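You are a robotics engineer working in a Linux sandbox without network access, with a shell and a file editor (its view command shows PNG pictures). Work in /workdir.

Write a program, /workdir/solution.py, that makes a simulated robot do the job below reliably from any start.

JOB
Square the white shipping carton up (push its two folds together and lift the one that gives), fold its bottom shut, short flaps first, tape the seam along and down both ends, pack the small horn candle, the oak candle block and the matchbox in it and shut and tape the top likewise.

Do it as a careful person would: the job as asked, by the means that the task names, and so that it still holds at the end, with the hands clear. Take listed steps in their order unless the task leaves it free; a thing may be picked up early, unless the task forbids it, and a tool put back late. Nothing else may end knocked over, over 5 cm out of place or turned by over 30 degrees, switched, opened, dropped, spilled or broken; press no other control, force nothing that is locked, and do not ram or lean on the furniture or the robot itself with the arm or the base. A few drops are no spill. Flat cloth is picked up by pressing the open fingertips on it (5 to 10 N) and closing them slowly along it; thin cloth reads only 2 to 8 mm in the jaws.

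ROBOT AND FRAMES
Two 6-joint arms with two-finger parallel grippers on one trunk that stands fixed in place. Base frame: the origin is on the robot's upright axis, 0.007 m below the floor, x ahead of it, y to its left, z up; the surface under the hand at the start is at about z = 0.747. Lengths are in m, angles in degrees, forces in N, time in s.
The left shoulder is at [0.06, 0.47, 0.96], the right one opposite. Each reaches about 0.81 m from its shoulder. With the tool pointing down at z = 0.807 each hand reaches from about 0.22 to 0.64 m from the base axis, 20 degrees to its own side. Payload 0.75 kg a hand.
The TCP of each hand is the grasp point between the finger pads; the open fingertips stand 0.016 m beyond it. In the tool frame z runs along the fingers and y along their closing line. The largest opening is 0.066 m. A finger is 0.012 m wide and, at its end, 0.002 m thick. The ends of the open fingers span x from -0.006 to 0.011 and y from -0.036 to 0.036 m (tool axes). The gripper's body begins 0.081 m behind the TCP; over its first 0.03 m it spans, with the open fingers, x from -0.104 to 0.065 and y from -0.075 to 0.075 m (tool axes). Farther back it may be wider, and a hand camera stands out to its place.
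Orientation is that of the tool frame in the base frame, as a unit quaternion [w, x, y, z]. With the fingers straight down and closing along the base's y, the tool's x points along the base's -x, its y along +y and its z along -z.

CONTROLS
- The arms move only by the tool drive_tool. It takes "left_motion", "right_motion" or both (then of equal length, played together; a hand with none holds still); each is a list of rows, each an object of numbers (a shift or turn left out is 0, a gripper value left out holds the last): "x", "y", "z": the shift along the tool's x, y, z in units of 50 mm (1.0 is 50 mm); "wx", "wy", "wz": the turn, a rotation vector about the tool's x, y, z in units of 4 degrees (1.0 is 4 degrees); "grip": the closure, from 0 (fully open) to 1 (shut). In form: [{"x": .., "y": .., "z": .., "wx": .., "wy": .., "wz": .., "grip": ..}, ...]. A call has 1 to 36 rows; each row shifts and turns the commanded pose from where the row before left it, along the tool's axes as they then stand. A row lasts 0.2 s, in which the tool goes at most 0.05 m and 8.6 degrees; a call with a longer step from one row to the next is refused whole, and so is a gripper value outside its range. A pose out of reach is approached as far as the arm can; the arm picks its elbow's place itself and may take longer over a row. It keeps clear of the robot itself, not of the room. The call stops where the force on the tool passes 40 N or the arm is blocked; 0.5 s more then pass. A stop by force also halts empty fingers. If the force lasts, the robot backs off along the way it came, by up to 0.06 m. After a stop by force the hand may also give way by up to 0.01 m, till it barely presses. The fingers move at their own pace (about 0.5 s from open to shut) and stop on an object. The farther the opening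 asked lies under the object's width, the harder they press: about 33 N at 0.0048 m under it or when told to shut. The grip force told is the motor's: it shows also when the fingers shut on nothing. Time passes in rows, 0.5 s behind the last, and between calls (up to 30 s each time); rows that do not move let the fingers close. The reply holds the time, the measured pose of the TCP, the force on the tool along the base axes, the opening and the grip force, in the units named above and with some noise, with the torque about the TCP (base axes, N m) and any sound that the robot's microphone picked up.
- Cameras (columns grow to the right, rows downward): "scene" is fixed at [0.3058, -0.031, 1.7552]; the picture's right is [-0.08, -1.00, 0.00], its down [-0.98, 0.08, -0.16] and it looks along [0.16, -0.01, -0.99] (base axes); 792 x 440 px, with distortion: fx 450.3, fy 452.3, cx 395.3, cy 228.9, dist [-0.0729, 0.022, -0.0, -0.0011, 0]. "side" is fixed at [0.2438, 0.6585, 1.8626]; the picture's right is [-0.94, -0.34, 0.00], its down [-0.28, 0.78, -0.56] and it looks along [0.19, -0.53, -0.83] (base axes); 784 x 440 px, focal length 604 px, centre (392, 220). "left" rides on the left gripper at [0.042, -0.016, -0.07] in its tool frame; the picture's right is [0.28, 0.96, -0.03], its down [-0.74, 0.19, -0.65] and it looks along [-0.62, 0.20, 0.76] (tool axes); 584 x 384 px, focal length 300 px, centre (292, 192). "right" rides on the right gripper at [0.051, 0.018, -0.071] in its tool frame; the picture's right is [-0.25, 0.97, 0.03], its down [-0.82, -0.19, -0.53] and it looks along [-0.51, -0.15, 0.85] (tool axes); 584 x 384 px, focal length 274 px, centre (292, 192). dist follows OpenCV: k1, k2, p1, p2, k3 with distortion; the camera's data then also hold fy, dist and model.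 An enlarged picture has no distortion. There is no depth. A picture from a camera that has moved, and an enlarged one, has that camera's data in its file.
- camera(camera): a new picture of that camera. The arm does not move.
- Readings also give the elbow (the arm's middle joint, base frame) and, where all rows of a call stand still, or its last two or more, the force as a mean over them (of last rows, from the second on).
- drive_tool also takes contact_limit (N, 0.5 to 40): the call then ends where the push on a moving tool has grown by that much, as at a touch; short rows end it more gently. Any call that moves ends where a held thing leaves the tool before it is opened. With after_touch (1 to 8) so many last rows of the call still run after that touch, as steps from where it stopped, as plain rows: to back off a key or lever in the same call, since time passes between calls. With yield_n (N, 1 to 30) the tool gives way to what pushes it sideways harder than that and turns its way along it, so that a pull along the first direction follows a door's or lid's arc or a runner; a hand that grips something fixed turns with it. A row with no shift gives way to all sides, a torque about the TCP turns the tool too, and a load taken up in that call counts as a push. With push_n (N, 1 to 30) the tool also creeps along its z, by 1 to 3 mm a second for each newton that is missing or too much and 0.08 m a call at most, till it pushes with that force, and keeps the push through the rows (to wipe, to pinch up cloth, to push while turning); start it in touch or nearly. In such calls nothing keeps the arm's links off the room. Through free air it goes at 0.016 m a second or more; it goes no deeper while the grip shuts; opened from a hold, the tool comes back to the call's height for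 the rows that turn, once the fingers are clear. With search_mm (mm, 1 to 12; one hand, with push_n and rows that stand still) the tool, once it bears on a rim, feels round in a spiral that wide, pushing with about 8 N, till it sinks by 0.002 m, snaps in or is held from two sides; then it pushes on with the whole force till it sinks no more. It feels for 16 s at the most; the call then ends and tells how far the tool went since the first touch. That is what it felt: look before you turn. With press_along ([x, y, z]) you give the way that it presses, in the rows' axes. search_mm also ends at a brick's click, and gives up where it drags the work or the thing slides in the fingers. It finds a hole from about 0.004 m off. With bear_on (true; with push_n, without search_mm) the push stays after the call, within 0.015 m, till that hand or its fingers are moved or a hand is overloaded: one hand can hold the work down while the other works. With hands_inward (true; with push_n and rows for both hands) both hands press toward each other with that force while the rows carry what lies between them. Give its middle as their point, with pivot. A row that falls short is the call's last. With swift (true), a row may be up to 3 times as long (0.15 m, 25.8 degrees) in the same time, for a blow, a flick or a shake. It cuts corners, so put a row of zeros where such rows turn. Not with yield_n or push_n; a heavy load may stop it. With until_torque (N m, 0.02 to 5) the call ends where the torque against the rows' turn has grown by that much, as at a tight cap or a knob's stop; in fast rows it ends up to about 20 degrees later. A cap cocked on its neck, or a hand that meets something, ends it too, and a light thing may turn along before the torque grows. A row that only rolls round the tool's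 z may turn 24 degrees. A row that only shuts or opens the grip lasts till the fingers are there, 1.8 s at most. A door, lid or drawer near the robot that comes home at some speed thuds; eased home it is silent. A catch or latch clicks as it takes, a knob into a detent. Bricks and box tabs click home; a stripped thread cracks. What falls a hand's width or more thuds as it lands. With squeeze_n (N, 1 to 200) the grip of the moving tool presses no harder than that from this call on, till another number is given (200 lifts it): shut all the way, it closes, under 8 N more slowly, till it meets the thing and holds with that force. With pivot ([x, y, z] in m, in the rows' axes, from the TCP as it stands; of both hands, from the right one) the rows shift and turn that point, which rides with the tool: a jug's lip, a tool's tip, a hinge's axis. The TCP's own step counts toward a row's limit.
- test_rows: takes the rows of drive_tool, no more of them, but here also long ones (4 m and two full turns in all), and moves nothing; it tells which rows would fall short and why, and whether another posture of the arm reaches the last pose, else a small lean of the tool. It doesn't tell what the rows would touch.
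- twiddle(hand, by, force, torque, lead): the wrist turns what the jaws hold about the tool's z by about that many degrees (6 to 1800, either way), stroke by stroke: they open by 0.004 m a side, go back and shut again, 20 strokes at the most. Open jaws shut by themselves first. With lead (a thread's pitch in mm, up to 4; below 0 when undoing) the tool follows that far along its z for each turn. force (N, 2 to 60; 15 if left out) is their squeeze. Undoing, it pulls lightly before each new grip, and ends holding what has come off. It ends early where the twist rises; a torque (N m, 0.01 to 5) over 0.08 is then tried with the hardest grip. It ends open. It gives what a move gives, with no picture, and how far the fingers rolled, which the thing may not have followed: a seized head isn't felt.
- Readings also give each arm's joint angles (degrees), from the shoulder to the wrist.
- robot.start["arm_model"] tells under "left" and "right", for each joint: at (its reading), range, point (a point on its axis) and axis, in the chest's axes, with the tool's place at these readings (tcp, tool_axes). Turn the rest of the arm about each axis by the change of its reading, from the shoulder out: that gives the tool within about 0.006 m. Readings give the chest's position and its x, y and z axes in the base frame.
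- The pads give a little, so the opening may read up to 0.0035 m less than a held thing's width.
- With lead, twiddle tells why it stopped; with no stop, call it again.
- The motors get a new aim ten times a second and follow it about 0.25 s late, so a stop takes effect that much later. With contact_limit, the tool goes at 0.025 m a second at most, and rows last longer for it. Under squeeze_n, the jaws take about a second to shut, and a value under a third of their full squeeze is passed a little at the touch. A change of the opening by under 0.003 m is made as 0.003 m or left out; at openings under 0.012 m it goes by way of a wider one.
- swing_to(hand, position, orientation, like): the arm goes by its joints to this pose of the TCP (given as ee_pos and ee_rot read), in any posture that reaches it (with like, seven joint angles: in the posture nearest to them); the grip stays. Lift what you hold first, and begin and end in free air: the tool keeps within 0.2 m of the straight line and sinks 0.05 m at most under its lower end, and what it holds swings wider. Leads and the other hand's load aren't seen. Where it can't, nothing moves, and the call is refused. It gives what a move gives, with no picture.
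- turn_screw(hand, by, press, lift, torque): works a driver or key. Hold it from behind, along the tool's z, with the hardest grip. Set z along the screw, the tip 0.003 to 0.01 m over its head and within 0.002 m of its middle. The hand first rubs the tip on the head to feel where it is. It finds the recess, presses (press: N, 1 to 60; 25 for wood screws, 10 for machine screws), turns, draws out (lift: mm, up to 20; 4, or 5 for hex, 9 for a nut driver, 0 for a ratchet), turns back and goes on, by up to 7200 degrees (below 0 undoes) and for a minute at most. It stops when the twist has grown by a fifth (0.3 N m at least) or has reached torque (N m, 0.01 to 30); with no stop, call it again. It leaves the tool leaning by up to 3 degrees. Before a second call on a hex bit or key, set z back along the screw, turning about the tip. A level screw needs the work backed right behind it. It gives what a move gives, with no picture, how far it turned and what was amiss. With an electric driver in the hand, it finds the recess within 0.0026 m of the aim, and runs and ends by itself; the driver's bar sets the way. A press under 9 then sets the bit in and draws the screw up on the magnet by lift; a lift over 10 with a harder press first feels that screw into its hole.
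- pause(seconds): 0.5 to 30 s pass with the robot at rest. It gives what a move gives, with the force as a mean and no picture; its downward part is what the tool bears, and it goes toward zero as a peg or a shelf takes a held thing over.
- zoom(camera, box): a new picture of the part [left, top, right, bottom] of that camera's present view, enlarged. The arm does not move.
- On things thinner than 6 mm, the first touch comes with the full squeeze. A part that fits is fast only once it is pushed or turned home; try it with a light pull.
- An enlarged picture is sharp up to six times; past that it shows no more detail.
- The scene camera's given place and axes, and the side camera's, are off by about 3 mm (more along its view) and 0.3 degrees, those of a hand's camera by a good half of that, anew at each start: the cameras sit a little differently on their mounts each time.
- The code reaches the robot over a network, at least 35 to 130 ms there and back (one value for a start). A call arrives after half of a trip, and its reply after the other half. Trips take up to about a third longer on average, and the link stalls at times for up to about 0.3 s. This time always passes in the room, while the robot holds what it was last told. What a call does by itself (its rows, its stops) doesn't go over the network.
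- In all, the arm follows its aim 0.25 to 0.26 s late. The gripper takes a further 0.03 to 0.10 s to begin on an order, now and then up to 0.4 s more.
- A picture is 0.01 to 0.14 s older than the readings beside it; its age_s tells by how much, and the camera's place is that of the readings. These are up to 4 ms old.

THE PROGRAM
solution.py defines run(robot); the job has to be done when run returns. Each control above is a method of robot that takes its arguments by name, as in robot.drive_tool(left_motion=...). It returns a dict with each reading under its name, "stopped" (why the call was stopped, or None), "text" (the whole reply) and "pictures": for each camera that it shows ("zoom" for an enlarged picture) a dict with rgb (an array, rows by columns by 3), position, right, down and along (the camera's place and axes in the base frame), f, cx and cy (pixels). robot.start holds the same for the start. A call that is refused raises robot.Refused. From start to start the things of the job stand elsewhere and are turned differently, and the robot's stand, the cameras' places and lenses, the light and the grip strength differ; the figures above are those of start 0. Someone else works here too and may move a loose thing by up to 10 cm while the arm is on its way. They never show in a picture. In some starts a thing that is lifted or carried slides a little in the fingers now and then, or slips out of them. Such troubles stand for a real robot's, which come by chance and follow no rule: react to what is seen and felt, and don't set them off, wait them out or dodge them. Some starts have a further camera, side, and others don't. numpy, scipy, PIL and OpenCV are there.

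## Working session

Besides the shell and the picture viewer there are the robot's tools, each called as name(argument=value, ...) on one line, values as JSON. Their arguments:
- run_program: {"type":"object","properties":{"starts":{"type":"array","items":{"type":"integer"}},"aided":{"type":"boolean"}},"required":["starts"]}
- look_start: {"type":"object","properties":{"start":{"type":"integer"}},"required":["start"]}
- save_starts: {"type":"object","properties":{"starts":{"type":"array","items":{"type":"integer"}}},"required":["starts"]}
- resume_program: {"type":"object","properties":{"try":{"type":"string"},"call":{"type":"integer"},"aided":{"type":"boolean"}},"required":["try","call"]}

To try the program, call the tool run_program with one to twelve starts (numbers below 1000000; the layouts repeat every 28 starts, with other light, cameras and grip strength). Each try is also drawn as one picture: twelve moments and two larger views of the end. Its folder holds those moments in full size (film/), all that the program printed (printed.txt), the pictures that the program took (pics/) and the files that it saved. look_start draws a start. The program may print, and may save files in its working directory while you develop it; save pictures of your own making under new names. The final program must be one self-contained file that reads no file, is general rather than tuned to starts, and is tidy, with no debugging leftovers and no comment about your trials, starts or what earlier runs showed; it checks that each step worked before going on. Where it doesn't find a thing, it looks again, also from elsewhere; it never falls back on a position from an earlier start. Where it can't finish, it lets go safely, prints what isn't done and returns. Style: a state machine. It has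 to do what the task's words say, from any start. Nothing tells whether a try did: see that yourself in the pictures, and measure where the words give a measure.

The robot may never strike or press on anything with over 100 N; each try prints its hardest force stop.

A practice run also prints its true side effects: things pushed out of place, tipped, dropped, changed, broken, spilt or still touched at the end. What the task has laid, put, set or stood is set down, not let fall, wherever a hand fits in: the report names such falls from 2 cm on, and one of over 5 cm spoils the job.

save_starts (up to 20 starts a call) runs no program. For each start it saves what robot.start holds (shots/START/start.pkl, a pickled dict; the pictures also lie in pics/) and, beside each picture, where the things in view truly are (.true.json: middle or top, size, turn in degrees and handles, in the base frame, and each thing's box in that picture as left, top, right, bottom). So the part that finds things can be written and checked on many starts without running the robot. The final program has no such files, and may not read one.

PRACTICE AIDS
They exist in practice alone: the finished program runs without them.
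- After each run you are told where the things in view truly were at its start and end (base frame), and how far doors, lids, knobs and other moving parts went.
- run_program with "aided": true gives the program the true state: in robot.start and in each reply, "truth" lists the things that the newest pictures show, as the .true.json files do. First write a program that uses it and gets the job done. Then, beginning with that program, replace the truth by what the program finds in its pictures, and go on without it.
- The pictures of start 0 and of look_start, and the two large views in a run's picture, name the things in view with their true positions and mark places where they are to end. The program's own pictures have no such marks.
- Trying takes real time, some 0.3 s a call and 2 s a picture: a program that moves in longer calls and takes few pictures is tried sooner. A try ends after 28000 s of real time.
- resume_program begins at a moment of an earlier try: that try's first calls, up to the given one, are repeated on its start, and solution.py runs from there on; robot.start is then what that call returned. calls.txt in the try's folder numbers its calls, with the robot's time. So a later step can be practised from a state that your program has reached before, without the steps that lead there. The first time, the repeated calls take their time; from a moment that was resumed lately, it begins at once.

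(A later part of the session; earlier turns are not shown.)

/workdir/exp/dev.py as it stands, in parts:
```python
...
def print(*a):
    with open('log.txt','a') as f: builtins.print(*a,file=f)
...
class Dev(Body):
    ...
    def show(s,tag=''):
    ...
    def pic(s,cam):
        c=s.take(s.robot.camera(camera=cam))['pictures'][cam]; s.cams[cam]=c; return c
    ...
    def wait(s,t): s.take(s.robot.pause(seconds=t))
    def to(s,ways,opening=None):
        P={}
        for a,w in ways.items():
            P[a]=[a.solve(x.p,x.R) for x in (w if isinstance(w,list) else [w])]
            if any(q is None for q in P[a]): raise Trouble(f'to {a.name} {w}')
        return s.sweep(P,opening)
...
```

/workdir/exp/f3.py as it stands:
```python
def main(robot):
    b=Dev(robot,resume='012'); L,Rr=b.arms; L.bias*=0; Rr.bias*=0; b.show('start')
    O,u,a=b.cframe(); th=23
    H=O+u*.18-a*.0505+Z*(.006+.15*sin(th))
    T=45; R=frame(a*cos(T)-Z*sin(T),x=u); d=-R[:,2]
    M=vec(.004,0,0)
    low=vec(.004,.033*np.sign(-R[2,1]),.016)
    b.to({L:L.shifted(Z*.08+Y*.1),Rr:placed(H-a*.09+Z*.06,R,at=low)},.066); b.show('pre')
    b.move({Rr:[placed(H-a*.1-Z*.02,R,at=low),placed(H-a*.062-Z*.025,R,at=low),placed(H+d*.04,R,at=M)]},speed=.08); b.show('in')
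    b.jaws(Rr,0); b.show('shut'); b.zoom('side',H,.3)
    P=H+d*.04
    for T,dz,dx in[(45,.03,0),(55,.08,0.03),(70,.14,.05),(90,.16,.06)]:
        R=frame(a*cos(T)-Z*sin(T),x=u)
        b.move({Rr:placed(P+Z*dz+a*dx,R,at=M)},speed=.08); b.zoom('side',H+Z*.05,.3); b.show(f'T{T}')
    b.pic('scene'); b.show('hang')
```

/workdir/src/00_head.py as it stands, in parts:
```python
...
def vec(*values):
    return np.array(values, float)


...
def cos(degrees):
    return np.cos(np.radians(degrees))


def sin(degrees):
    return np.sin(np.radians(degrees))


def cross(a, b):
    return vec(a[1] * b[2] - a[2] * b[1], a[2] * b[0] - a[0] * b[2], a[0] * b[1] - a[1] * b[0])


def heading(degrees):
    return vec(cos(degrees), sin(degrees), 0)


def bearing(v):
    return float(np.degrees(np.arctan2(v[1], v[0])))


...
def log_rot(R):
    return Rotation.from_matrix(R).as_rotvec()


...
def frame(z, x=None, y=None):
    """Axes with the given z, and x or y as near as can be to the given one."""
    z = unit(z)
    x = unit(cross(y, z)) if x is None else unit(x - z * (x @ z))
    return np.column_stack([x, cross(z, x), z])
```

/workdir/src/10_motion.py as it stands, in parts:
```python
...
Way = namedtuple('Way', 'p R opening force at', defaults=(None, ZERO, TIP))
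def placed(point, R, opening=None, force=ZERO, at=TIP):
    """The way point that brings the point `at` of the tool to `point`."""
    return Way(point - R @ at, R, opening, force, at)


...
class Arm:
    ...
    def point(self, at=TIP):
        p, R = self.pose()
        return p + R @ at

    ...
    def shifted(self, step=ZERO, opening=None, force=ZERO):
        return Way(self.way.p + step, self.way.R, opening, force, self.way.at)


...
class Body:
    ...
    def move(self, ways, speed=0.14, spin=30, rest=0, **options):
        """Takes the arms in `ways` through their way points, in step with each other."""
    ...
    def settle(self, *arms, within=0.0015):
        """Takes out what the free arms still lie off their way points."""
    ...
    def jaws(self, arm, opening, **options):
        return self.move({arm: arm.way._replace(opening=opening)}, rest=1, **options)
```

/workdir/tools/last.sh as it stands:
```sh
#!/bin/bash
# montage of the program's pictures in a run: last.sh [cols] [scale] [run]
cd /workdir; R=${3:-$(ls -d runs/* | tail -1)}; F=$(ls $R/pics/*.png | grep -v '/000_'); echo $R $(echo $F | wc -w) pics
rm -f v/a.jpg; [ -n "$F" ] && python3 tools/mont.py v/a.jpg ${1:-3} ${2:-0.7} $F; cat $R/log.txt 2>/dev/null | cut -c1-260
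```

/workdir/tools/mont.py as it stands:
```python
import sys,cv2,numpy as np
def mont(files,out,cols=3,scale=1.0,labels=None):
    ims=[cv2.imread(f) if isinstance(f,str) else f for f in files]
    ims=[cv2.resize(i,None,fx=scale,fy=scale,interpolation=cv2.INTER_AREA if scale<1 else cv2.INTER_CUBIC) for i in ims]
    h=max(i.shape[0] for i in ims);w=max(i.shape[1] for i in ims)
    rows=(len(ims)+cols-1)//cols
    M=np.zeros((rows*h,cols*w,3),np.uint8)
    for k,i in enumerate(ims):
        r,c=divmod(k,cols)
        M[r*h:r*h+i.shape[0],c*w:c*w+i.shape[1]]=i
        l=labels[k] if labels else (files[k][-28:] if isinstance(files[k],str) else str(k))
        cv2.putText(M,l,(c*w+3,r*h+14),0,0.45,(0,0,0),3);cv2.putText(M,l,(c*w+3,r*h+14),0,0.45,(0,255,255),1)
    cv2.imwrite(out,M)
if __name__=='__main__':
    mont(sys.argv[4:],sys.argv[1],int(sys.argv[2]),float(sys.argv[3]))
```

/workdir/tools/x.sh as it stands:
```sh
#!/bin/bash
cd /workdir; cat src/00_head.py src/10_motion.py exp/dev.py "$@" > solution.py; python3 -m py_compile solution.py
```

```bash
cd /workdir && tools/last.sh 3 0.7; tail -3 $(ls -d runs/*|tail -1)/calls.txt
```

```text
runs/014_start72 9 pics
[start] t=27.9 L e=[-2  2 -9] r=1.5 F=[-1  1 -5] w=53 R e=[ 1 -1 -2] r=0.2 F=[ 1 -1 -5] w=53 | c=[0.411, -0.042, 0.749] -86 0 lw=23 
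[pre] t=31.2 L e=[ 2 -1  1] r=0.2 F=[10 -6  1] w=66 R e=[-1  1  2] r=0.6 F=[0 1 4] w=66 | c=[0.411, -0.042, 0.749] -86 0 lw=23 
  ! 32.8 right hand out of reach, approached as far as the arm can: row 5 (row 5: the arm would meet the robot's body; short by 0.013 m and 0.0 degrees)
[in] t=34.3 L e=[-1  0  0] r=0.2 F=[ 6 -5  0] w=66 R e=[0 0 0] r=0.1 F=[ 1  2 -4] w=66 | c=[0.411, -0.042, 0.749] -86 0 lw=23 
[shut] t=35.7 L e=[-1  0  0] r=0.2 F=[ 6 -5  0] w=66 R e=[0 0 0] r=0.1 F=[-1 -2 -5] w=0 | c=[0.411, -0.042, 0.749] -86 0 lw=23 
[T45] t=37.4 L e=[-1  0  0] r=0.2 F=[ 7 -5 -1] w=66 R e=[ 0 -1 -1] r=0.2 F=[ 0  0 -6] w=0 | c=[0.411, -0.042, 0.749] -86 0 lw=23 
[T55] t=38.9 L e=[-1  0  0] r=0.2 F=[ 7 -5 -1] w=66 R e=[ 0 -1 -2] r=0.2 F=[-1  0 -6] w=0 | c=[0.411, -0.042, 0.749] -86 0 lw=23 
[T70] t=40.4 L e=[-1  0  0] r=0.2 F=[ 6 -4 -1] w=66 R e=[ 1 -1  0] r=0.5 F=[-7 -8 -3] w=0 | c=[0.411, -0.042, 0.749] -86 0 lw=23 
[T90] t=41.8 L e=[-1  0  0] r=0.2 F=[ 6 -5 -1] w=66 R e=[ 1 -1  0] r=0.4 F=[-9 -9 -3] w=0 | c=[0.411, -0.042, 0.749] -86 0 lw=23 
[hang] t=41.8 L e=[-1  0  0] r=0.2 F=[ 6 -5 -1] w=66 R e=[ 1 -1  0] r=0.4 F=[-9 -9 -3] w=0 | c=[0.411, -0.042, 0.749] -86 0 lw=23 
41 41.8 s drive_tool
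42 41.9 s zoom
43 42.0 s camera
```

View /workdir/v/a.jpg

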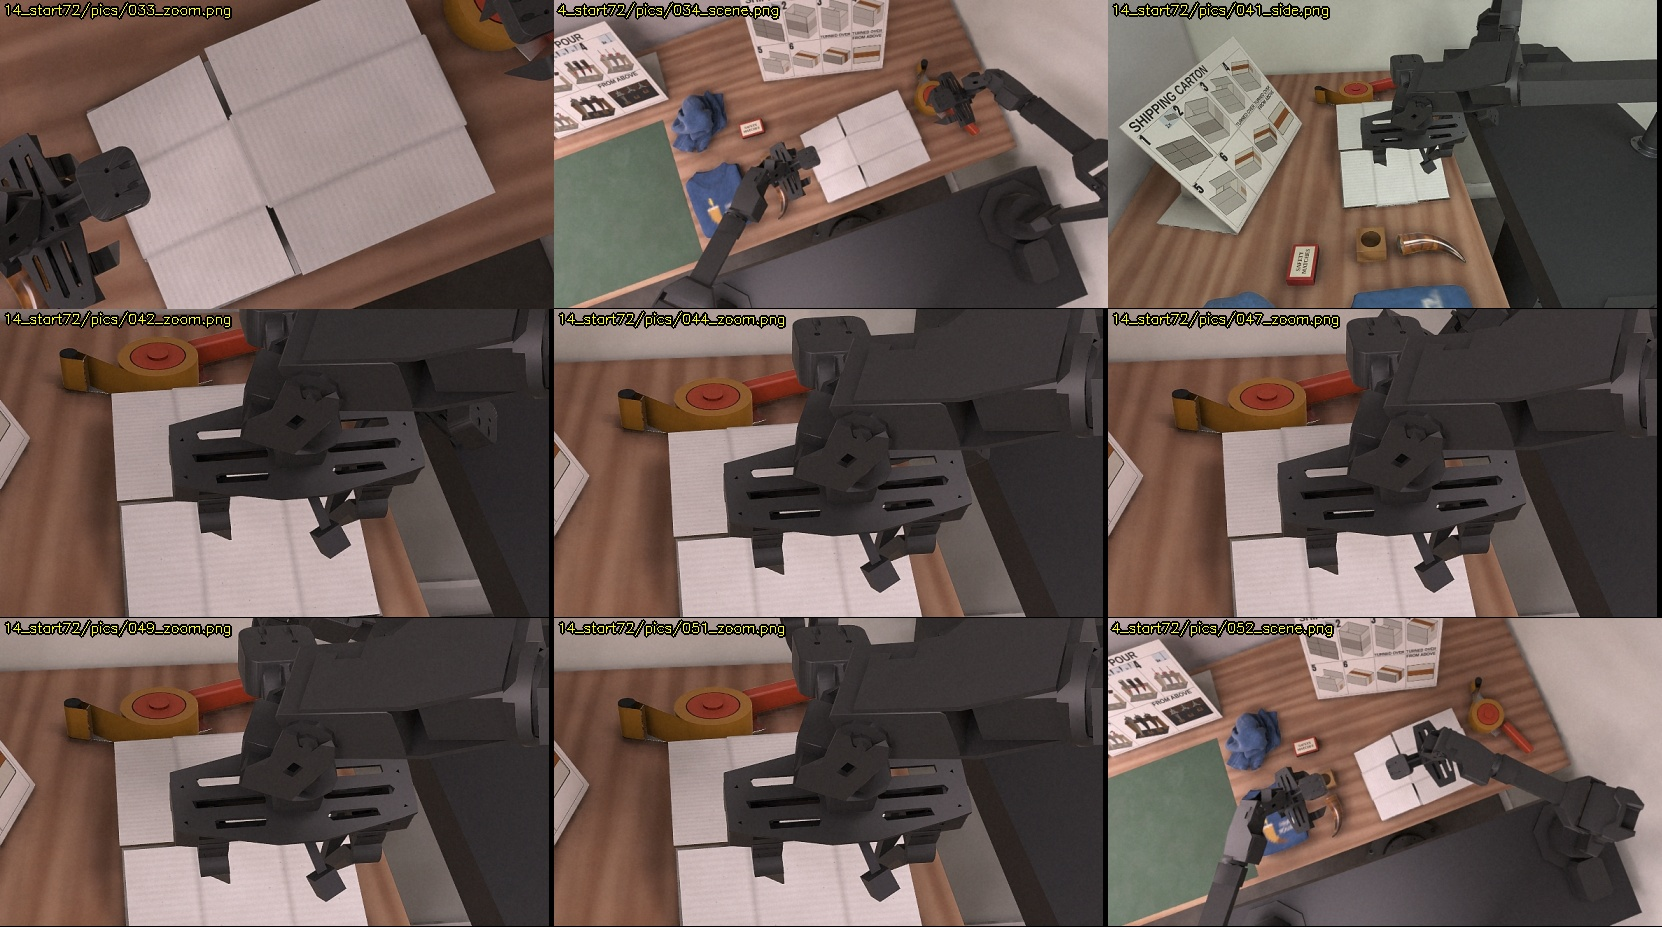

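```bash
cd /workdir && cat > exp/f4.py <<'E'
def probe(b,arm,poses):
    rows=[]; p0,R0=arm.command
    for p,R in poses:
        rows.append(dict(zip(('x','y','z','wx','wy','wz'),np.r_[R0.T@(p-p0)/.05,np.degrees(log_rot(R0.T@R))/4].tolist()))); p0,R0=p,R
    return b.robot.test_rows(**{arm.name+'_motion':rows})['text'].replace('\n',' | ')
def main(robot):
    b=Dev(robot,16); L,Rr=b.arms
    D=frame(-Z,y=Y)
    b.to({L:Way(vec(.35,.1,.9),D),Rr:Way(vec(.35,-.25,1.0),D)},0)
    def scan(tag,R,p0,step,n=33):
        t=probe(b,Rr,[(p0*vec(1,1,0)+Z*1.02,R)]+[(p0+step*i,R) for i in range(n)])
        import re
        m=re.search(r'row (\d+)|rows (\d+)',t); k=int(m.group(1) or m.group(2)) if m else None
        print(tag,None if k is None else p0+step*(k-2),t[:150])
    for x,y in[(.10,-.1),(.15,-.1),(.17,-.1),(.19,-.1),(.15,-.25),(.17,-.3)]:
        scan('down',D,vec(x,y,.9),-Z*.004)
    for y,z in[(-.1,.82),(-.1,.80),(-.1,.76),(-.3,.8),(-.47,.8)]:
        scan('back',D,vec(.29,y,z),-X*.004)
    H=frame(X,x=-Z)
    for x in(.2,.25,.3,.35,.4,.45): scan('horiz cam down',H,vec(x,-.15,.96),-Z*.005)
    H=frame(X,x=-Y)
    for x in(.2,.25,.3): scan('horiz rail down',H,vec(x,-.15,.96),-Z*.005)
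    print('left at',L.read_pose[0])
    scan('toward left rail-rail',D,vec(.35,-.15,.9),Y*.004)
    scan('toward left cam-rail',frame(-Z,x=Y),vec(.35,-.15,.9),Y*.004)
    scan('toward left mount-rail',frame(-Z,x=-Y),vec(.35,-.17,.87),Y*.004)
    scan('toward left tip-tip',frame(Y,x=-Z),vec(.35,-.02,.89),Y*.004)
E
tools/x.sh exp/f4.py
```

```text
(no output)
```

run_program(starts=[72], aided=true)

```text
start 72: the program ran to its end; ended at 5 s after 27 calls; force stops 0; side effects: none; picture: runs/015_start72/film.png
truly, at the start (base frame, m): white shipping carton middle [0.413, -0.042, 0.749], turned -86.0 degrees; small horn candle middle [0.347, 0.204, 0.761], turned 101.0 degrees; white shipping carton inside top [0.369, -0.044, 0.826], turned -86.0 degrees; oak candle block middle [0.468, 0.191, 0.767], turned 91.0 degrees; matchbox middle [0.601, 0.223, 0.758], turned -92.0 degrees; white shipping carton left bottom flap middle [0.326, -0.012, 0.756], turned to 0.0 degrees (shut 90.0, open 0.0); white shipping carton front bottom flap middle [0.325, -0.047, 0.749], turned to 0.0 degrees (shut 90.0, open 0.0); folded blue t-shirt middle [0.407, 0.388, 0.779], turned -87.0 degrees; white shipping carton back bottom flap middle [0.334, -0.197, 0.759], turned to 0.0 degrees (shut 90.0, open 0.0); white shipping carton left wall middle [0.411, -0.007, 0.756], turned to 2.0 degrees (shut 90.0, open 0.0); folded blue t-shirt middle [0.417, 0.392, 0.758], turned -90.0 degrees; white shipping carton back wall middle [0.423, -0.191, 0.759], turned to 178.0 degrees (shut 90.0, open 0.0); white shipping carton left top flap middle [0.496, -0.001, 0.756], turned to 0.0 degrees (shut 90.0, open 0.0); white shipping carton front top flap middle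 [0.502, -0.036, 0.749], turned to 0.0 degrees (shut 90.0, open 0.0); white shipping carton back top flap middle [0.512, -0.185, 0.759], turned to 0.0 degrees (shut 90.0, open 0.0)
truly, at the end (base frame, m): white shipping carton middle [0.413, -0.042, 0.749], turned -86.0 degrees; small horn candle middle [0.347, 0.204, 0.761], turned 101.0 degrees; white shipping carton inside top [0.369, -0.044, 0.826], turned -86.0 degrees; oak candle block middle [0.468, 0.191, 0.767], turned 91.0 degrees; matchbox middle [0.601, 0.223, 0.758], turned -92.0 degrees; white shipping carton left bottom flap middle [0.326, -0.012, 0.756], turned to 0.0 degrees (shut 90.0, open 0.0); white shipping carton left wall middle [0.411, -0.007, 0.756], turned to 2.0 degrees (shut 90.0, open 0.0); white shipping carton front bottom flap middle [0.325, -0.047, 0.749], turned to 0.0 degrees (shut 90.0, open 0.0); white shipping carton left top flap middle [0.496, -0.001, 0.756], turned to 0.0 degrees (shut 90.0, open 0.0); white shipping carton back bottom flap middle [0.334, -0.197, 0.759], turned to 0.0 degrees (shut 90.0, open 0.0); white shipping carton front top flap middle [0.502, -0.036, 0.749], turned to 0.0 degrees (shut 90.0, open 0.0); white shipping carton back wall middle [0.423, -0.191, 0.759], turned to 178.0 degrees (shut 90.0, open 0.0); white shipping carton back top flap middle [0.512, -0.185, 0.759], turned to 0.0 degrees (shut 90.0, open 0.0); red tape gun middle [0.469, -0.413, 0.777], turned 24.0 degrees; folded blue t-shirt middle [0.407, 0.388, 0.779], turned -87.0 degrees; folded blue t-shirt middle [0.417, 0.392, 0.758], turned -90.0 degrees
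truly, parts that move: white shipping carton left bottom flap turns from 90 (shut) to 0 (open) degrees: 0 at the start, 0 to 0 on the way, 0 at the end; white shipping carton front bottom flap turns from 90 (shut) to 0 (open) degrees: 0 at the start, 0 to 0 on the way, 0 at the end; white shipping carton back bottom flap turns from 90 (shut) to 0 (open) degrees: 0 at the start, 0 to 0 on the way, 0 at the end; white shipping carton left wall turns from 90 (shut) to 0 (open) degrees: 2 at the start, 2 to 2 on the way, 2 at the end; white shipping carton back wall turns from 90 (shut) to 0 (open) degrees: 178 at the start, 178 to 178 on the way, 178 at the end; white shipping carton left top flap turns from 90 (shut) to 0 (open) degrees: 0 at the start, 0 to 0 on the way, 0 at the end; white shipping carton front top flap turns from 90 (shut) to 0 (open) degrees: 0 at the start, 0 to 0 on the way, 0 at the end; white shipping carton back top flap turns from 90 (shut) to 0 (open) degrees: 0 at the start, 0 to 0 on the way, 0 at the end
```

```bash
cd /workdir && tools/last.sh 3 0.7
```

```text
runs/015_start72 0 pics
down [ 0.1   -0.1    0.848] right hand would fall short: row 15, 16, 17, 18, 19, 20, 21, 22, 23, 24, 25, 26, 27, 28, 29, 30, 31, 32, 33, 34 (row 15: the arm would meet the robot'
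down [ 0.15  -0.1    0.848] right hand would fall short: row 15, 16, 17, 18, 19, 20, 21, 22, 23, 24, 25, 26, 27, 28, 29, 30, 31, 32, 33, 34 (row 15: the arm would meet the robot'
down [ 0.17  -0.1    0.848] right hand would fall short: row 15, 16, 17, 18, 19, 20, 21, 22, 23, 24, 25, 26, 27, 28, 29, 30, 31, 32, 33, 34 (row 15: the arm would meet the robot'
down [ 0.19  -0.1    0.824] right hand would fall short: row 21, 22, 23, 24, 25, 26, 27, 28, 29, 30, 31, 32, 33, 34 (row 21: the arm would meet the robot's body; short by 0.006 m
down [ 0.15  -0.25   0.848] right hand would fall short: row 15, 16, 17, 18, 19, 20, 21, 22, 23, 24, 25, 26, 27, 28, 29, 30, 31, 32, 33, 34 (row 15: the arm would meet the robot'
down [ 0.17  -0.3    0.848] right hand would fall short: row 15, 16, 17, 18, 19, 20, 21, 22, 23, 24, 25, 26, 27, 28, 29, 30, 31, 32, 33, 34 (row 15: the arm would meet the robot'
back [ 0.186 -0.1    0.82 ] right hand would fall short: row 28, 29, 30, 31, 32, 33, 34 (row 28: the arm would meet the robot's body; short by 0.007 m and 0.0 degrees; no clear p
back [ 0.19 -0.1   0.8 ] right hand would fall short: row 27, 28, 29, 30, 31, 32, 33, 34 (row 27: the arm would meet the robot's body; short by 0.007 m and 0.0 degrees; no cle
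back [ 0.23 -0.1   0.76] right hand would fall short: row 17, 18, 19, 20, 21, 22, 23, 24, 25, 26, 27, 28, 29, 30, 31, 32, 33, 34 (row 17: the arm would meet the robot's body; 
back [ 0.194 -0.3    0.8  ] right hand would fall short: row 26, 27, 28, 29, 30, 31, 32, 33, 34 (row 26: the arm would meet the robot's body; short by 0.003 m and 0.0 degrees; no
back [ 0.222 -0.47   0.8  ] right hand would fall short: row 19, 20, 21, 22, 23, 24, 25, 26, 27, 28, 29, 30, 31, 32, 33, 34 (row 19: the arm would meet the robot's body; short by
horiz cam down [ 0.2   -0.15   0.895] right hand would fall short: row 15, 16, 17, 18, 19, 20, 21, 22, 23, 24, 25, 26, 27, 28, 29, 30, 31, 32, 33, 34 (row 15: the arm would meet the robot'
horiz cam down [ 0.25  -0.15   0.895] right hand would fall short: row 15, 16, 17, 18, 19, 20, 21, 22, 23, 24, 25, 26, 27, 28, 29, 30, 31, 32, 33, 34 (row 15: the arm would meet the robot'
horiz cam down [ 0.3  -0.15  0.87] right hand would fall short: row 20, 21, 22, 23, 24, 25, 26, 27, 28, 29, 30, 31, 32, 33, 34 (row 20: the arm would meet the robot's body; short by 0.0
horiz cam down [ 0.35 -0.15  0.86] right hand would fall short: row 22, 23, 24, 25, 26, 27, 28, 29, 30, 31, 32, 33, 34 (row 22: the arm would meet the robot's body; short by 0.008 m and
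horiz cam down [ 0.4   -0.15   0.805] right hand would fall short: row 33, 34 (row 33: the arm would meet the robot's body; short by 0.005 m and 0.0 degrees; no clear posture reaches the l
horiz cam down None every row is in reach
horiz rail down [ 0.2   -0.15   0.905] right hand would fall short: row 13, 14, 15, 16, 17, 18, 19, 20, 21, 22, 23, 24, 25, 26, 27, 28, 29, 30, 31, 32, 33, 34 (row 13: the arm would meet th
horiz rail down [ 0.25  -0.15   0.905] right hand would fall short: row 13, 14, 15, 16, 17, 18, 19, 20, 21, 22, 23, 24, 25, 26, 27, 28, 29, 30, 31, 32, 33, 34 (row 13: the arm would meet th
horiz rail down [ 0.3  -0.15  0.87] right hand would fall short: row 20, 21, 22, 23, 24, 25, 26, 27, 28, 29, 30, 31, 32, 33, 34 (row 20: the arm would meet the robot's body; short by 0.0
left at [0.3518 0.1022 0.8966]
toward left rail-rail None every row is in reach
toward left cam-rail None every row is in reach
toward left mount-rail None every row is in reach
toward left tip-tip None every row is in reach
```

```bash
cd /workdir
sed -i 's/T=45; R/T=62; R/; s/\[(45,.03,0),(55,.08,0.03),(70,.14,.05),(90,.16,.06)\]/[(62,.03,0.01),(65,.08,0.03),(75,.14,.05),(90,.16,.06)]/; s/H-a\*.1-Z\*.02,/H-a*.09-Z*.015,/; s/H-a\*.062-Z\*.025/H-a*.062-Z*.015/; s/Z\*.08+Y\*.1/Z*.08+Y*.2/' exp/f3.py; tools/x.sh exp/f3.py
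```

```text
(no output)
```

resume_program(try="012_start72", call=26, aided=true)

```text
start 72: the program ran to its end; ended at 40 s after 15 calls; force stops 0; side effects: order box back bottom is still touched; picture: runs/016_start72/film.png
truly, at the start (base frame, m): white shipping carton middle [0.413, -0.042, 0.749], turned -86.0 degrees; small horn candle middle [0.347, 0.204, 0.761], turned 101.0 degrees; white shipping carton inside top [0.369, -0.044, 0.826], turned -86.0 degrees; oak candle block middle [0.468, 0.191, 0.767], turned 91.0 degrees; matchbox middle [0.601, 0.223, 0.758], turned -92.0 degrees; white shipping carton left bottom flap middle [0.326, -0.012, 0.756], turned to 0.0 degrees (shut 90.0, open 0.0); white shipping carton front bottom flap middle [0.325, -0.047, 0.749], turned to 0.0 degrees (shut 90.0, open 0.0); folded blue t-shirt middle [0.407, 0.388, 0.779], turned -87.0 degrees; white shipping carton back bottom flap middle [0.334, -0.197, 0.759], turned to 0.0 degrees (shut 90.0, open 0.0); white shipping carton left wall middle [0.411, -0.007, 0.756], turned to 2.0 degrees (shut 90.0, open 0.0); folded blue t-shirt middle [0.417, 0.392, 0.758], turned -90.0 degrees; white shipping carton back wall middle [0.423, -0.191, 0.759], turned to 178.0 degrees (shut 90.0, open 0.0); white shipping carton left top flap middle [0.496, -0.001, 0.756], turned to 0.0 degrees (shut 90.0, open 0.0); white shipping carton front top flap middle [0.502, -0.036, 0.749], turned to 0.0 degrees (shut 90.0, open 0.0); white shipping carton back top flap middle [0.512, -0.185, 0.759], turned to 0.0 degrees (shut 90.0, open 0.0)
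truly, at the end (base frame, m): white shipping carton middle [0.381, -0.033, 0.874], turned -86.0 degrees; small horn candle middle [0.347, 0.204, 0.761], turned 101.0 degrees; white shipping carton inside top [0.454, -0.028, 0.924], turned -86.0 degrees; oak candle block middle [0.468, 0.191, 0.767], turned 91.0 degrees; matchbox middle [0.601, 0.223, 0.758], turned -92.0 degrees; white shipping carton back bottom flap middle [0.412, -0.18, 0.964], turned to -3.1 degrees (shut 90.0, open 0.0); white shipping carton front bottom flap middle [0.374, -0.034, 0.962], turned to 0.1 degrees (shut 90.0, open 0.0); white shipping carton right bottom flap middle [0.398, -0.217, 0.959], turned to 0.0 degrees (shut 90.0, open 0.0); white shipping carton left bottom flap middle [0.387, 0.003, 0.96], turned to -0.0 degrees (shut 90.0, open 0.0); white shipping carton back wall middle [0.417, -0.179, 0.876], turned to 171.6 degrees (shut 90.0, open 0.0); white shipping carton right wall middle [0.404, -0.217, 0.875], turned to 8.4 degrees (shut 90.0, open 0.0); white shipping carton left wall middle [0.393, 0.004, 0.875], turned to 8.4 degrees (shut 90.0, open 0.0); white shipping carton back top flap middle [0.424, -0.179, 0.787], turned to -0.7 degrees (shut 90.0, open 0.0); white shipping carton front top flap middle [0.389, -0.033, 0.785], turned to 2.2 degrees (shut 90.0, open 0.0); folded blue t-shirt middle [0.407, 0.388, 0.779], turned -87.0 degrees; white shipping carton right top flap middle [0.411, -0.216, 0.79], turned to 1.1 degrees (shut 90.0, open 0.0)
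truly, parts that move: white shipping carton left bottom flap turns from 90 (shut) to 0 (open) degrees: 0 at the start, 0 to 0 on the way, -0 at the end; white shipping carton front bottom flap turns from 90 (shut) to 0 (open) degrees: 0 at the start, 0 to 0.1 on the way, 0.1 at the end; white shipping carton back bottom flap turns from 90 (shut) to 0 (open) degrees: 0 at the start, -13.8 to 0 on the way, -3.1 at the end; white shipping carton left wall turns from 90 (shut) to 0 (open) degrees: 2 at the start, 2 to 24.6 on the way, 8.4 at the end; white shipping carton back wall turns from 90 (shut) to 0 (open) degrees: 178 at the start, 155.4 to 178 on the way, 171.6 at the end; white shipping carton left top flap turns from 90 (shut) to 0 (open) degrees: 0 at the start, 0 to 0 on the way, 0 at the end; white shipping carton front top flap turns from 90 (shut) to 0 (open) degrees: 0 at the start, 0 to 2.3 on the way, 2.2 at the end; white shipping carton back top flap turns from 90 (shut) to 0 (open) degrees: 0 at the start, -0.7 to 0 on the way, -0.7 at the end
```

```bash
cd /workdir && tools/last.sh 3 0.7; tail -3 $(ls -d runs/*|tail -1)/calls.txt
```

```text
runs/016_start72 9 pics
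[start] t=27.9 L e=[-2  2 -9] r=1.5 F=[-1  1 -5] w=53 R e=[ 1 -1 -2] r=0.2 F=[ 1 -1 -5] w=53 | c=[0.411, -0.042, 0.749] -86 0 lw=23 
[pre] t=30.6 L e=[ 1 -1  2] r=0.2 F=[10 -4  1] w=66 R e=[0 0 4] r=0.5 F=[ 0 -1  4] w=66 | c=[0.411, -0.042, 0.749] -86 0 lw=23 
[in] t=33.0 L e=[ 1 -1  2] r=0.2 F=[10 -5  0] w=66 R e=[-1 -1 -2] r=0.4 F=[-1  0 -6] w=66 | c=[0.436, -0.04, 0.754] -85 2 lw=25 
[shut] t=34.3 L e=[ 1 -1  2] r=0.2 F=[ 9 -4  2] w=66 R e=[1 0 2] r=0.5 F=[0 2 1] w=9 | c=[0.452, -0.026, 0.782] -86 16 bbf=-14 ftf=2 lw=2 rtf=1 
[T62] t=35.4 L e=[ 1 -1  2] r=0.2 F=[ 9 -3  1] w=66 R e=[1 0 1] r=0.4 F=[ 0  0 -5] w=7 | c=[0.454, -0.026, 0.798] -86 24 bbf=-13 ftf=2 lw=2 rtf=1 
[T65] t=37.1 L e=[ 1 -1  2] r=0.2 F=[ 8 -4  1] w=66 R e=[ 1 -2  0] r=0.4 F=[ 1  1 -5] w=5 | c=[0.455, -0.027, 0.825] -86 38 bbf=-11 ftf=2 lw=2 rtf=1 
[T75] t=38.5 L e=[ 1 -1  2] r=0.2 F=[10 -3  1] w=66 R e=[ 1 -2  2] r=0.4 F=[-7 -8 -2] w=2 | c=[0.429, -0.028, 0.862] -86 65 bbf=-7 ftf=2 lw=2 rtf=1 
[T90] t=39.8 L e=[ 1 -1  2] r=0.2 F=[ 9 -4  1] w=66 R e=[ 1 -2  1] r=0.5 F=[ -9 -10  -4] w=2 | c=[0.384, -0.033, 0.874] -86 85 bbf=-3 ftf=2 lw=8 rtf=1 
[hang] t=39.8 L e=[ 1 -1  2] r=0.2 F=[ 9 -4  1] w=66 R e=[ 1 -2  1] r=0.5 F=[ -9 -10  -4] w=2 | c=[0.382, -0.033, 0.874] -86 85 bbf=-3 ftf=2 lw=8 rtf=1 
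39 39.8 s drive_tool
40 39.8 s zoom
41 39.9 s camera
```

View /workdir/v/a.jpg

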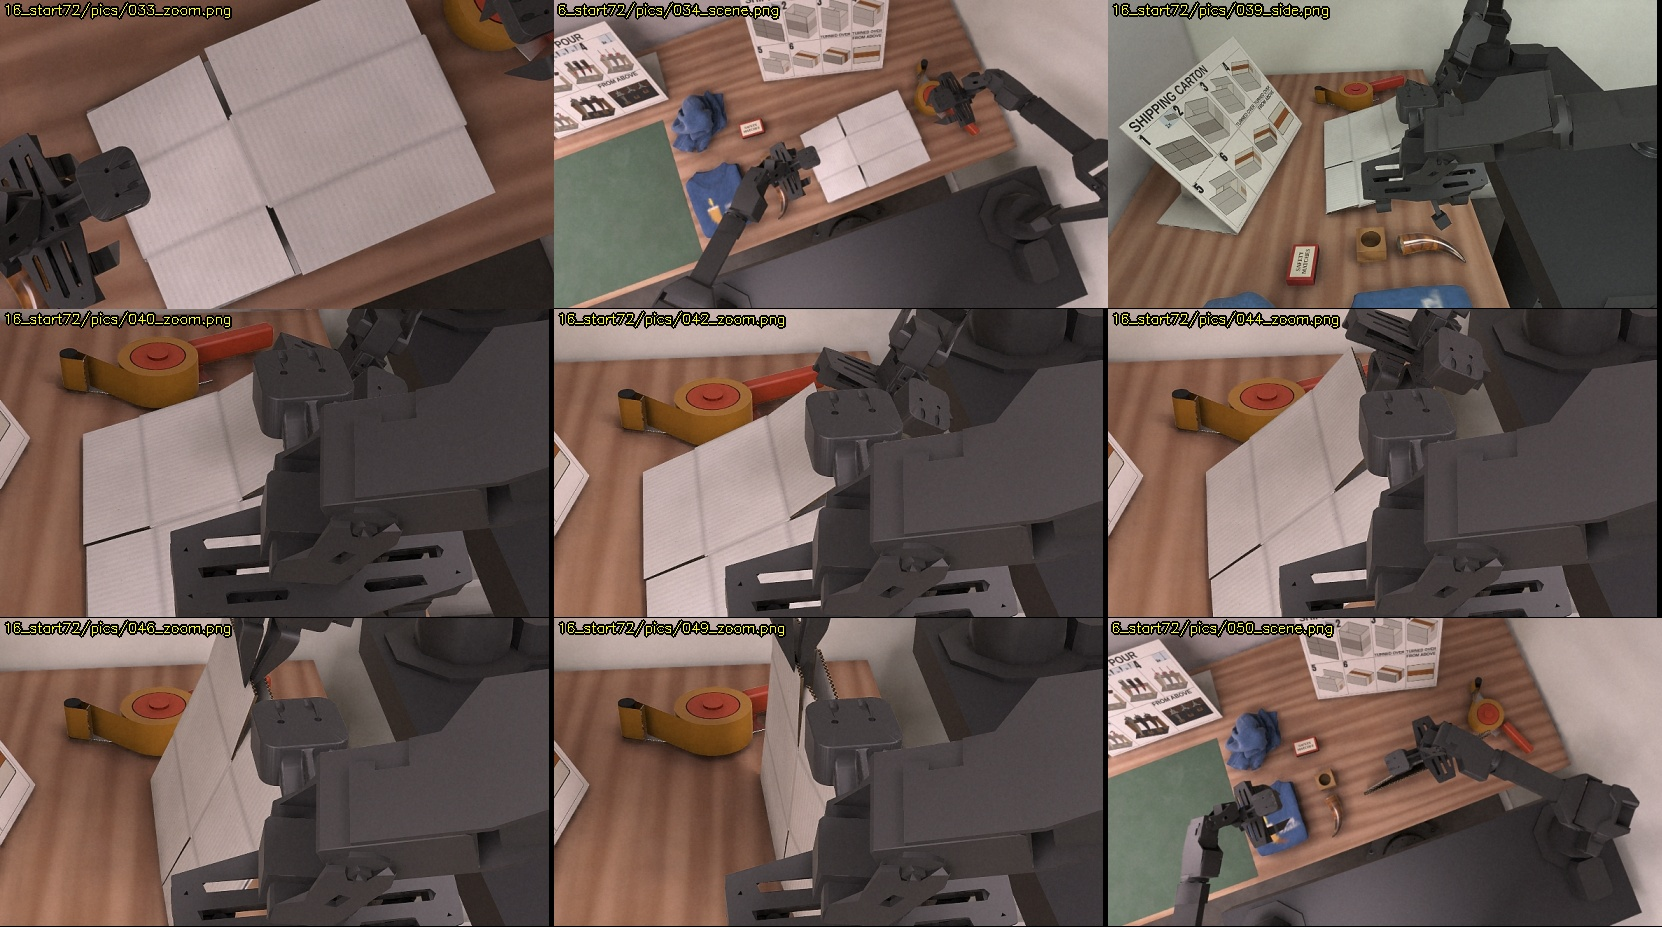

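```bash
cd /workdir && cat > exp/f5.py <<'E'
def main(robot):
    b=Dev(robot,resume='016'); L,Rr=b.arms; b.show('start')
    M=vec(.004,0,0); cen=lambda n: vec(*b.things[n]['centre'])
    u=heading(b.things['c']['yaw']); a=cross(Z,u)
    P=Rr.point(M); F=cen('back bottom flap'); print('pinch rel flap centre',P-F)
    b.jaws(Rr,.016); b.show('open')
    R=frame(-Z*cos(25)-u*sin(25),x=u)
    b.move({Rr:placed(F+u*.06+Z*.008,R,at=M)},speed=.08); b.jaws(Rr,0); b.show('regrab')
    D=F-u*.11; want=vec(.36,.07,D[2]+.05)
    b.move({Rr:[Rr.shifted(Z*.05),Rr.shifted(want-D)]},speed=.08); b.pic('scene'); b.show('moved')
    def geo():
        b.pic('scene'); u=heading(b.things['c']['yaw']); T=b.things
        th=[180-T[n]['now'] if n=='back wall' else T[n]['now'] for n in('back wall','left wall','right wall') if T[n]['at']>=b.clock][0]
        return Rr.point(M)-u*.17,bearing(-u),th
    def at(D,y,th,dz=0,r=.07,o=None):
        d=heading(y+th); return placed(D+d*r+Z*dz,frame(-Z*cos(15)+d*sin(15),x=d),o,at=M)
    first=True
    for goal,hold in[(60,0),(90,0),(90,20),(120,0),(150,0)]:
        D,y,th=geo(); dz=cen('left bottom flap')[2]+.035-D[2]; print(D,y,th,dz,cen('left bottom flap')-(D+heading(y+th)*.075))
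        if first: b.to({L:at(D,y,th,dz+.04)},.012); b.settle(L); first=False
        b.move({L:at(D,y,th,dz+.04)}); b.move({L:at(D,y,th,dz)},speed=.05); b.jaws(L,0); b.show('pinched')
        b.move({L:[at(D,y,t,dz) for t in np.linspace(th,goal,8)]}); b.pic('scene'); b.show(f'at {goal}')
        if hold: b.wait(hold)
        b.move({L:[at(D,y,t,dz,o=.05) for t in np.linspace(goal,goal-30,4)]}); b.show('back')
        b.move({L:L.shifted(Z*.04)}); b.pic('scene'); b.show('released'); b.wait(5); b.show('5s')
E
tools/x.sh exp/f5.py
```

```text
(no output)
```

resume_program(try="016_start72", call=41, aided=true)

```text
start 72: the program ran to its end; ended at 49 s after 7 calls; force stops 0; side effects: order box back bottom is still touched; order box right bottom is still touched; picture: runs/017_start72/film.png
truly, at the start (base frame, m): white shipping carton middle [0.413, -0.042, 0.749], turned -86.0 degrees; small horn candle middle [0.347, 0.204, 0.761], turned 101.0 degrees; white shipping carton inside top [0.369, -0.044, 0.826], turned -86.0 degrees; oak candle block middle [0.468, 0.191, 0.767], turned 91.0 degrees; matchbox middle [0.601, 0.223, 0.758], turned -92.0 degrees; white shipping carton left bottom flap middle [0.326, -0.012, 0.756], turned to 0.0 degrees (shut 90.0, open 0.0); white shipping carton front bottom flap middle [0.325, -0.047, 0.749], turned to 0.0 degrees (shut 90.0, open 0.0); folded blue t-shirt middle [0.407, 0.388, 0.779], turned -87.0 degrees; white shipping carton back bottom flap middle [0.334, -0.197, 0.759], turned to 0.0 degrees (shut 90.0, open 0.0); white shipping carton left wall middle [0.411, -0.007, 0.756], turned to 2.0 degrees (shut 90.0, open 0.0); folded blue t-shirt middle [0.417, 0.392, 0.758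], turned -90.0 degrees; white shipping carton back wall middle [0.423, -0.191, 0.759], turned to 178.0 degrees (shut 90.0, open 0.0); white shipping carton left top flap middle [0.496, -0.001, 0.756], turned to 0.0 degrees (shut 90.0, open 0.0); white shipping carton front top flap middle [0.502, -0.036, 0.749], turned to 0.0 degrees (shut 90.0, open 0.0); white shipping carton back top flap middle [0.512, -0.185, 0.759], turned to 0.0 degrees (shut 90.0, open 0.0)
truly, at the end (base frame, m): white shipping carton middle [0.303, 0.079, 0.924], turned -86.0 degrees; small horn candle middle [0.347, 0.204, 0.761], turned 101.0 degrees; white shipping carton inside top [0.377, 0.083, 0.973], turned -86.0 degrees; oak candle block middle [0.468, 0.191, 0.767], turned 91.0 degrees; matchbox middle [0.601, 0.223, 0.758], turned -92.0 degrees; white shipping carton right bottom flap middle [0.337, -0.102, 1.006], turned to -0.9 degrees (shut 90.0, open 0.0); white shipping carton back bottom flap middle [0.367, -0.06, 1.012], turned to -3.1 degrees (shut 90.0, open 0.0); white shipping carton right wall middle [0.342, -0.1, 0.921], turned to 20.6 degrees (shut 90.0, open 0.0); white shipping carton back wall middle [0.369, -0.057, 0.924], turned to 159.4 degrees (shut 90.0, open 0.0); white shipping carton left bottom flap middle [0.325, 0.119, 1.012], turned to -0.0 degrees (shut 90.0, open 0.0); white shipping carton right top flap middle [0.347, -0.097, 0.836], turned to 1.1 degrees (shut 90.0, open 0.0); white shipping carton front bottom flap middle [0.298, 0.076, 1.013], turned to 0.1 degrees (shut 90.0, open 0.0); white shipping carton back top flap middle [0.375, -0.054, 0.835], turned to -0.9 degrees (shut 90.0, open 0.0); white shipping carton left wall middle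 [0.33, 0.121, 0.927], turned to 20.6 degrees (shut 90.0, open 0.0); white shipping carton left top flap middle [0.335, 0.124, 0.842], turned to -1.2 degrees (shut 90.0, open 0.0); folded blue t-shirt middle [0.407, 0.388, 0.779], turned -87.0 degrees
truly, parts that move: white shipping carton left bottom flap turns from 90 (shut) to 0 (open) degrees: 0 at the start, 0 to 0 on the way, -0 at the end; white shipping carton front bottom flap turns from 90 (shut) to 0 (open) degrees: 0 at the start, 0 to 0.1 on the way, 0.1 at the end; white shipping carton back bottom flap turns from 90 (shut) to 0 (open) degrees: 0 at the start, -13.8 to 0 on the way, -3.1 at the end; white shipping carton left wall turns from 90 (shut) to 0 (open) degrees: 2 at the start, 2 to 24.6 on the way, 20.6 at the end; white shipping carton back wall turns from 90 (shut) to 0 (open) degrees: 178 at the start, 155.4 to 178 on the way, 159.4 at the end; white shipping carton left top flap turns from 90 (shut) to 0 (open) degrees: 0 at the start, -1.2 to 0 on the way, -1.2 at the end; white shipping carton front top flap turns from 90 (shut) to 0 (open) degrees: 0 at the start, 0 to 2.3 on the way, 1.7 at the end; white shipping carton back top flap turns from 90 (shut) to 0 (open) degrees: 0 at the start, -0.9 to 0 on the way, -0.9 at the end
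```

```bash
cd /workdir && tools/last.sh 4 0.55; tail -1 $(ls -d runs/*|tail -1)/calls.txt
```

```text
runs/017_start72 4 pics
[start] t=39.9 L e=[ 1 -1  2] r=0.2 F=[ 9 -4  1] w=66 R e=[ 1 -1  1] r=0.4 F=[-10 -11  -4] w=2 | c=[0.38, -0.033, 0.874] -86 86 bbf=-3 ftf=2 lw=9 rtf=1 
pinch rel flap centre [-0.0049  0.0661  0.0443]
[open] t=42.0 L e=[ 1 -1  2] r=0.2 F=[ 9 -4  1] w=66 R e=[ 1 -1  1] r=0.5 F=[5 5 3] w=16 | c=[0.378, -0.033, 0.874] -86 85 bbf=-1 ftf=2 lw=14 rtf=1 
[regrab] t=45.5 L e=[ 1 -1  3] r=0.1 F=[10 -4  1] w=66 R e=[2 0 2] r=0.5 F=[9 5 1] w=2 | c=[0.36, -0.057, 0.878] -86 84 bbf=-5 ftf=2? lw=18 rtf=1 
[moved] t=48.9 L e=[ 1 -1  3] r=0.1 F=[ 9 -4  2] w=66 R e=[-2 -1 -1] r=0.7 F=[-6 -7 -3] w=2 | c=[0.303, 0.079, 0.924] -86 87 bbf=-3 ftf=2? ltf=-1 lw=21 rtf=1 
[0.3585 0.0691 1.0209] 94.0 20.599999999999994 0.026108307619148396 [-0.0023 -0.0183 -0.0089]
Traceback (most recent call last):
  File "solution.py", line 403, in run
    try: main(robot)
         ~~~~^^^^^^^
  File "solution.py", line 424, in main
    if first: b.to({L:at(D,y,th,dz+.04)},.012); b.settle(L); first=False
              ~~~~^^^^^^^^^^^^^^^^^^^^^^^^^^^^
  File "solution.py", line 396, in to
    if any(q is None for q in P[a]): raise Trouble(f'to {a.name} {w}')
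                                     ^^^^^^^^^^^^^^^^^^^^^^^^^^^^^^^^^
<run_path>.Trouble: to left Way(p=array([0.331 , 0.1292, 1.086 ]), R=array([[-0.4021,  0.9092, -0.1077],
       [ 0.8783,  0.4163,  0.2353],
       [ 0.2588, -0.    , -0.9659]]), opening=None, force=array([0., 0., 0.]), at=array([0.004, 0.   , 0.   ]))

48 49.1 s camera
```

```bash
cd /workdir && cat > exp/f5.py <<'E'
def main(robot):
    b=Dev(robot,resume='017'); L,Rr=b.arms; b.show('start')
    M=vec(.004,0,0); cen=lambda n: vec(*b.things[n]['centre'])
    b.move({Rr:Rr.shifted(vec(0,.05,0))},speed=.08)
    for i in range(3): b.wait(10); b.show('w')
    def geo():
        b.pic('scene'); u=heading(b.things['c']['yaw']); T=b.things
        th=[180-T[n]['now'] if n=='back wall' else T[n]['now'] for n in('back wall','left wall','right wall') if T[n]['at']>=b.clock][0]
        return Rr.point(M)-u*.15,bearing(-u),th
    def at(D,y,th,dz=0,r=.08,o=None):
        d=heading(y+th); return placed(D+d*r+Z*dz,frame(-Z,x=d),o,at=M)
    first=True
    for goal,hold in[(60,0),(90,0),(90,30),(120,0),(145,0)]:
        D,y,th=geo(); dz=.012; print(D,y,th,dz,cen('left bottom flap')-(D+heading(y+th)*.075))
        if first: b.to({L:[L.shifted(Z*.1),at(D,y,th,dz+.045)]},.02); b.settle(L); first=False
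        b.move({L:at(D,y,th,dz+.045)}); b.move({L:at(D,y,th,dz)},speed=.05); b.jaws(L,0); b.show('pinched')
        b.move({L:[at(D,y,t,dz) for t in np.linspace(th,goal,8)]}); b.pic('scene'); b.show(f'at {goal}')
        if hold: b.wait(hold)
        b.move({L:[at(D,y,t,dz,o=.05) for t in np.linspace(goal,goal-30,4)]}); b.show('back')
        b.move({L:L.shifted(Z*.045)}); b.pic('scene'); b.show('released'); b.wait(5); b.show('5s'); b.wait(10); b.show('15s')
E
tools/x.sh exp/f5.py
```

```text
(no output)
```

resume_program(try="017_start72", call=48, aided=true)

```text
start 72: the program ran to its end; ended at 253 s after 67 calls; force stops 0; side effects: order box back bottom is still touched; picture: runs/018_start72/film.png
truly, at the start (base frame, m): white shipping carton middle [0.413, -0.042, 0.749], turned -86.0 degrees; small horn candle middle [0.347, 0.204, 0.761], turned 101.0 degrees; white shipping carton inside top [0.369, -0.044, 0.826], turned -86.0 degrees; oak candle block middle [0.468, 0.191, 0.767], turned 91.0 degrees; matchbox middle [0.601, 0.223, 0.758], turned -92.0 degrees; white shipping carton left bottom flap middle [0.326, -0.012, 0.756], turned to 0.0 degrees (shut 90.0, open 0.0); white shipping carton front bottom flap middle [0.325, -0.047, 0.749], turned to 0.0 degrees (shut 90.0, open 0.0); folded blue t-shirt middle [0.407, 0.388, 0.779], turned -87.0 degrees; white shipping carton back bottom flap middle [0.334, -0.197, 0.759], turned to 0.0 degrees (shut 90.0, open 0.0); white shipping carton left wall middle [0.411, -0.007, 0.756], turned to 2.0 degrees (shut 90.0, open 0.0); folded blue t-shirt middle [0.417, 0.392, 0.758], turned -90.0 degrees; white shipping carton back wall middle [0.423, -0.191, 0.759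], turned to 178.0 degrees (shut 90.0, open 0.0); white shipping carton left top flap middle [0.496, -0.001, 0.756], turned to 0.0 degrees (shut 90.0, open 0.0); white shipping carton front top flap middle [0.502, -0.036, 0.749], turned to 0.0 degrees (shut 90.0, open 0.0); white shipping carton back top flap middle [0.512, -0.185, 0.759], turned to 0.0 degrees (shut 90.0, open 0.0)
truly, at the end (base frame, m): white shipping carton middle [0.227, -0.005, 0.919], turned -87.0 degrees; small horn candle middle [0.347, 0.204, 0.761], turned 101.0 degrees; white shipping carton inside top [0.3, 0.002, 0.969], turned -87.0 degrees; oak candle block middle [0.468, 0.191, 0.767], turned 91.0 degrees; matchbox middle [0.601, 0.223, 0.758], turned -92.0 degrees; white shipping carton back bottom flap middle [0.375, -0.007, 1.018], turned to -2.0 degrees (shut 90.0, open 0.0); white shipping carton left bottom flap middle [0.291, 0.107, 1.004], turned to 0.8 degrees (shut 90.0, open 0.0); white shipping carton right bottom flap middle [0.304, -0.117, 1.015], turned to -1.4 degrees (shut 90.0, open 0.0); white shipping carton back wall middle [0.38, -0.011, 0.93], turned to 96.4 degrees (shut 90.0, open 0.0); white shipping carton front bottom flap middle [0.221, -0.001, 1.008], turned to -0.4 degrees (shut 90.0, open 0.0); white shipping carton right wall middle [0.31, -0.12, 0.93], turned to 83.6 degrees (shut 90.0, open 0.0); white shipping carton left wall middle [0.297, 0.103, 0.919], turned to 83.6 degrees (shut 90.0, open 0.0); white shipping carton back top flap middle [0.386, -0.015, 0.841], turned to -0.8 degrees (shut 90.0, open 0.0); white shipping carton right top flap middle [0.316, -0.123, 0.845], turned to 0.9 degrees (shut 90.0, open 0.0); white shipping carton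 left top flap middle [0.303, 0.101, 0.834], turned to -1.2 degrees (shut 90.0, open 0.0); white shipping carton front top flap middle [0.234, -0.009, 0.831], turned to 1.2 degrees (shut 90.0, open 0.0)
truly, parts that move: white shipping carton left bottom flap turns from 90 (shut) to 0 (open) degrees: 0 at the start, -1.8 to 10.8 on the way, 0.8 at the end; white shipping carton front bottom flap turns from 90 (shut) to 0 (open) degrees: 0 at the start, -0.4 to 0.1 on the way, -0.4 at the end; white shipping carton back bottom flap turns from 90 (shut) to 0 (open) degrees: 0 at the start, -9.1 to 0 on the way, -2 at the end; white shipping carton left wall turns from 90 (shut) to 0 (open) degrees: 2 at the start, 2 to 135 on the way, 83.6 at the end; white shipping carton back wall turns from 90 (shut) to 0 (open) degrees: 178 at the start, 45 to 178 on the way, 96.4 at the end; white shipping carton left top flap turns from 90 (shut) to 0 (open) degrees: 0 at the start, -1.2 to 0 on the way, -1.2 at the end; white shipping carton front top flap turns from 90 (shut) to 0 (open) degrees: 0 at the start, 0 to 2.2 on the way, 1.2 at the end; white shipping carton back top flap turns from 90 (shut) to 0 (open) degrees: 0 at the start, -0.9 to 0 on the way, -0.8 at the end
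```

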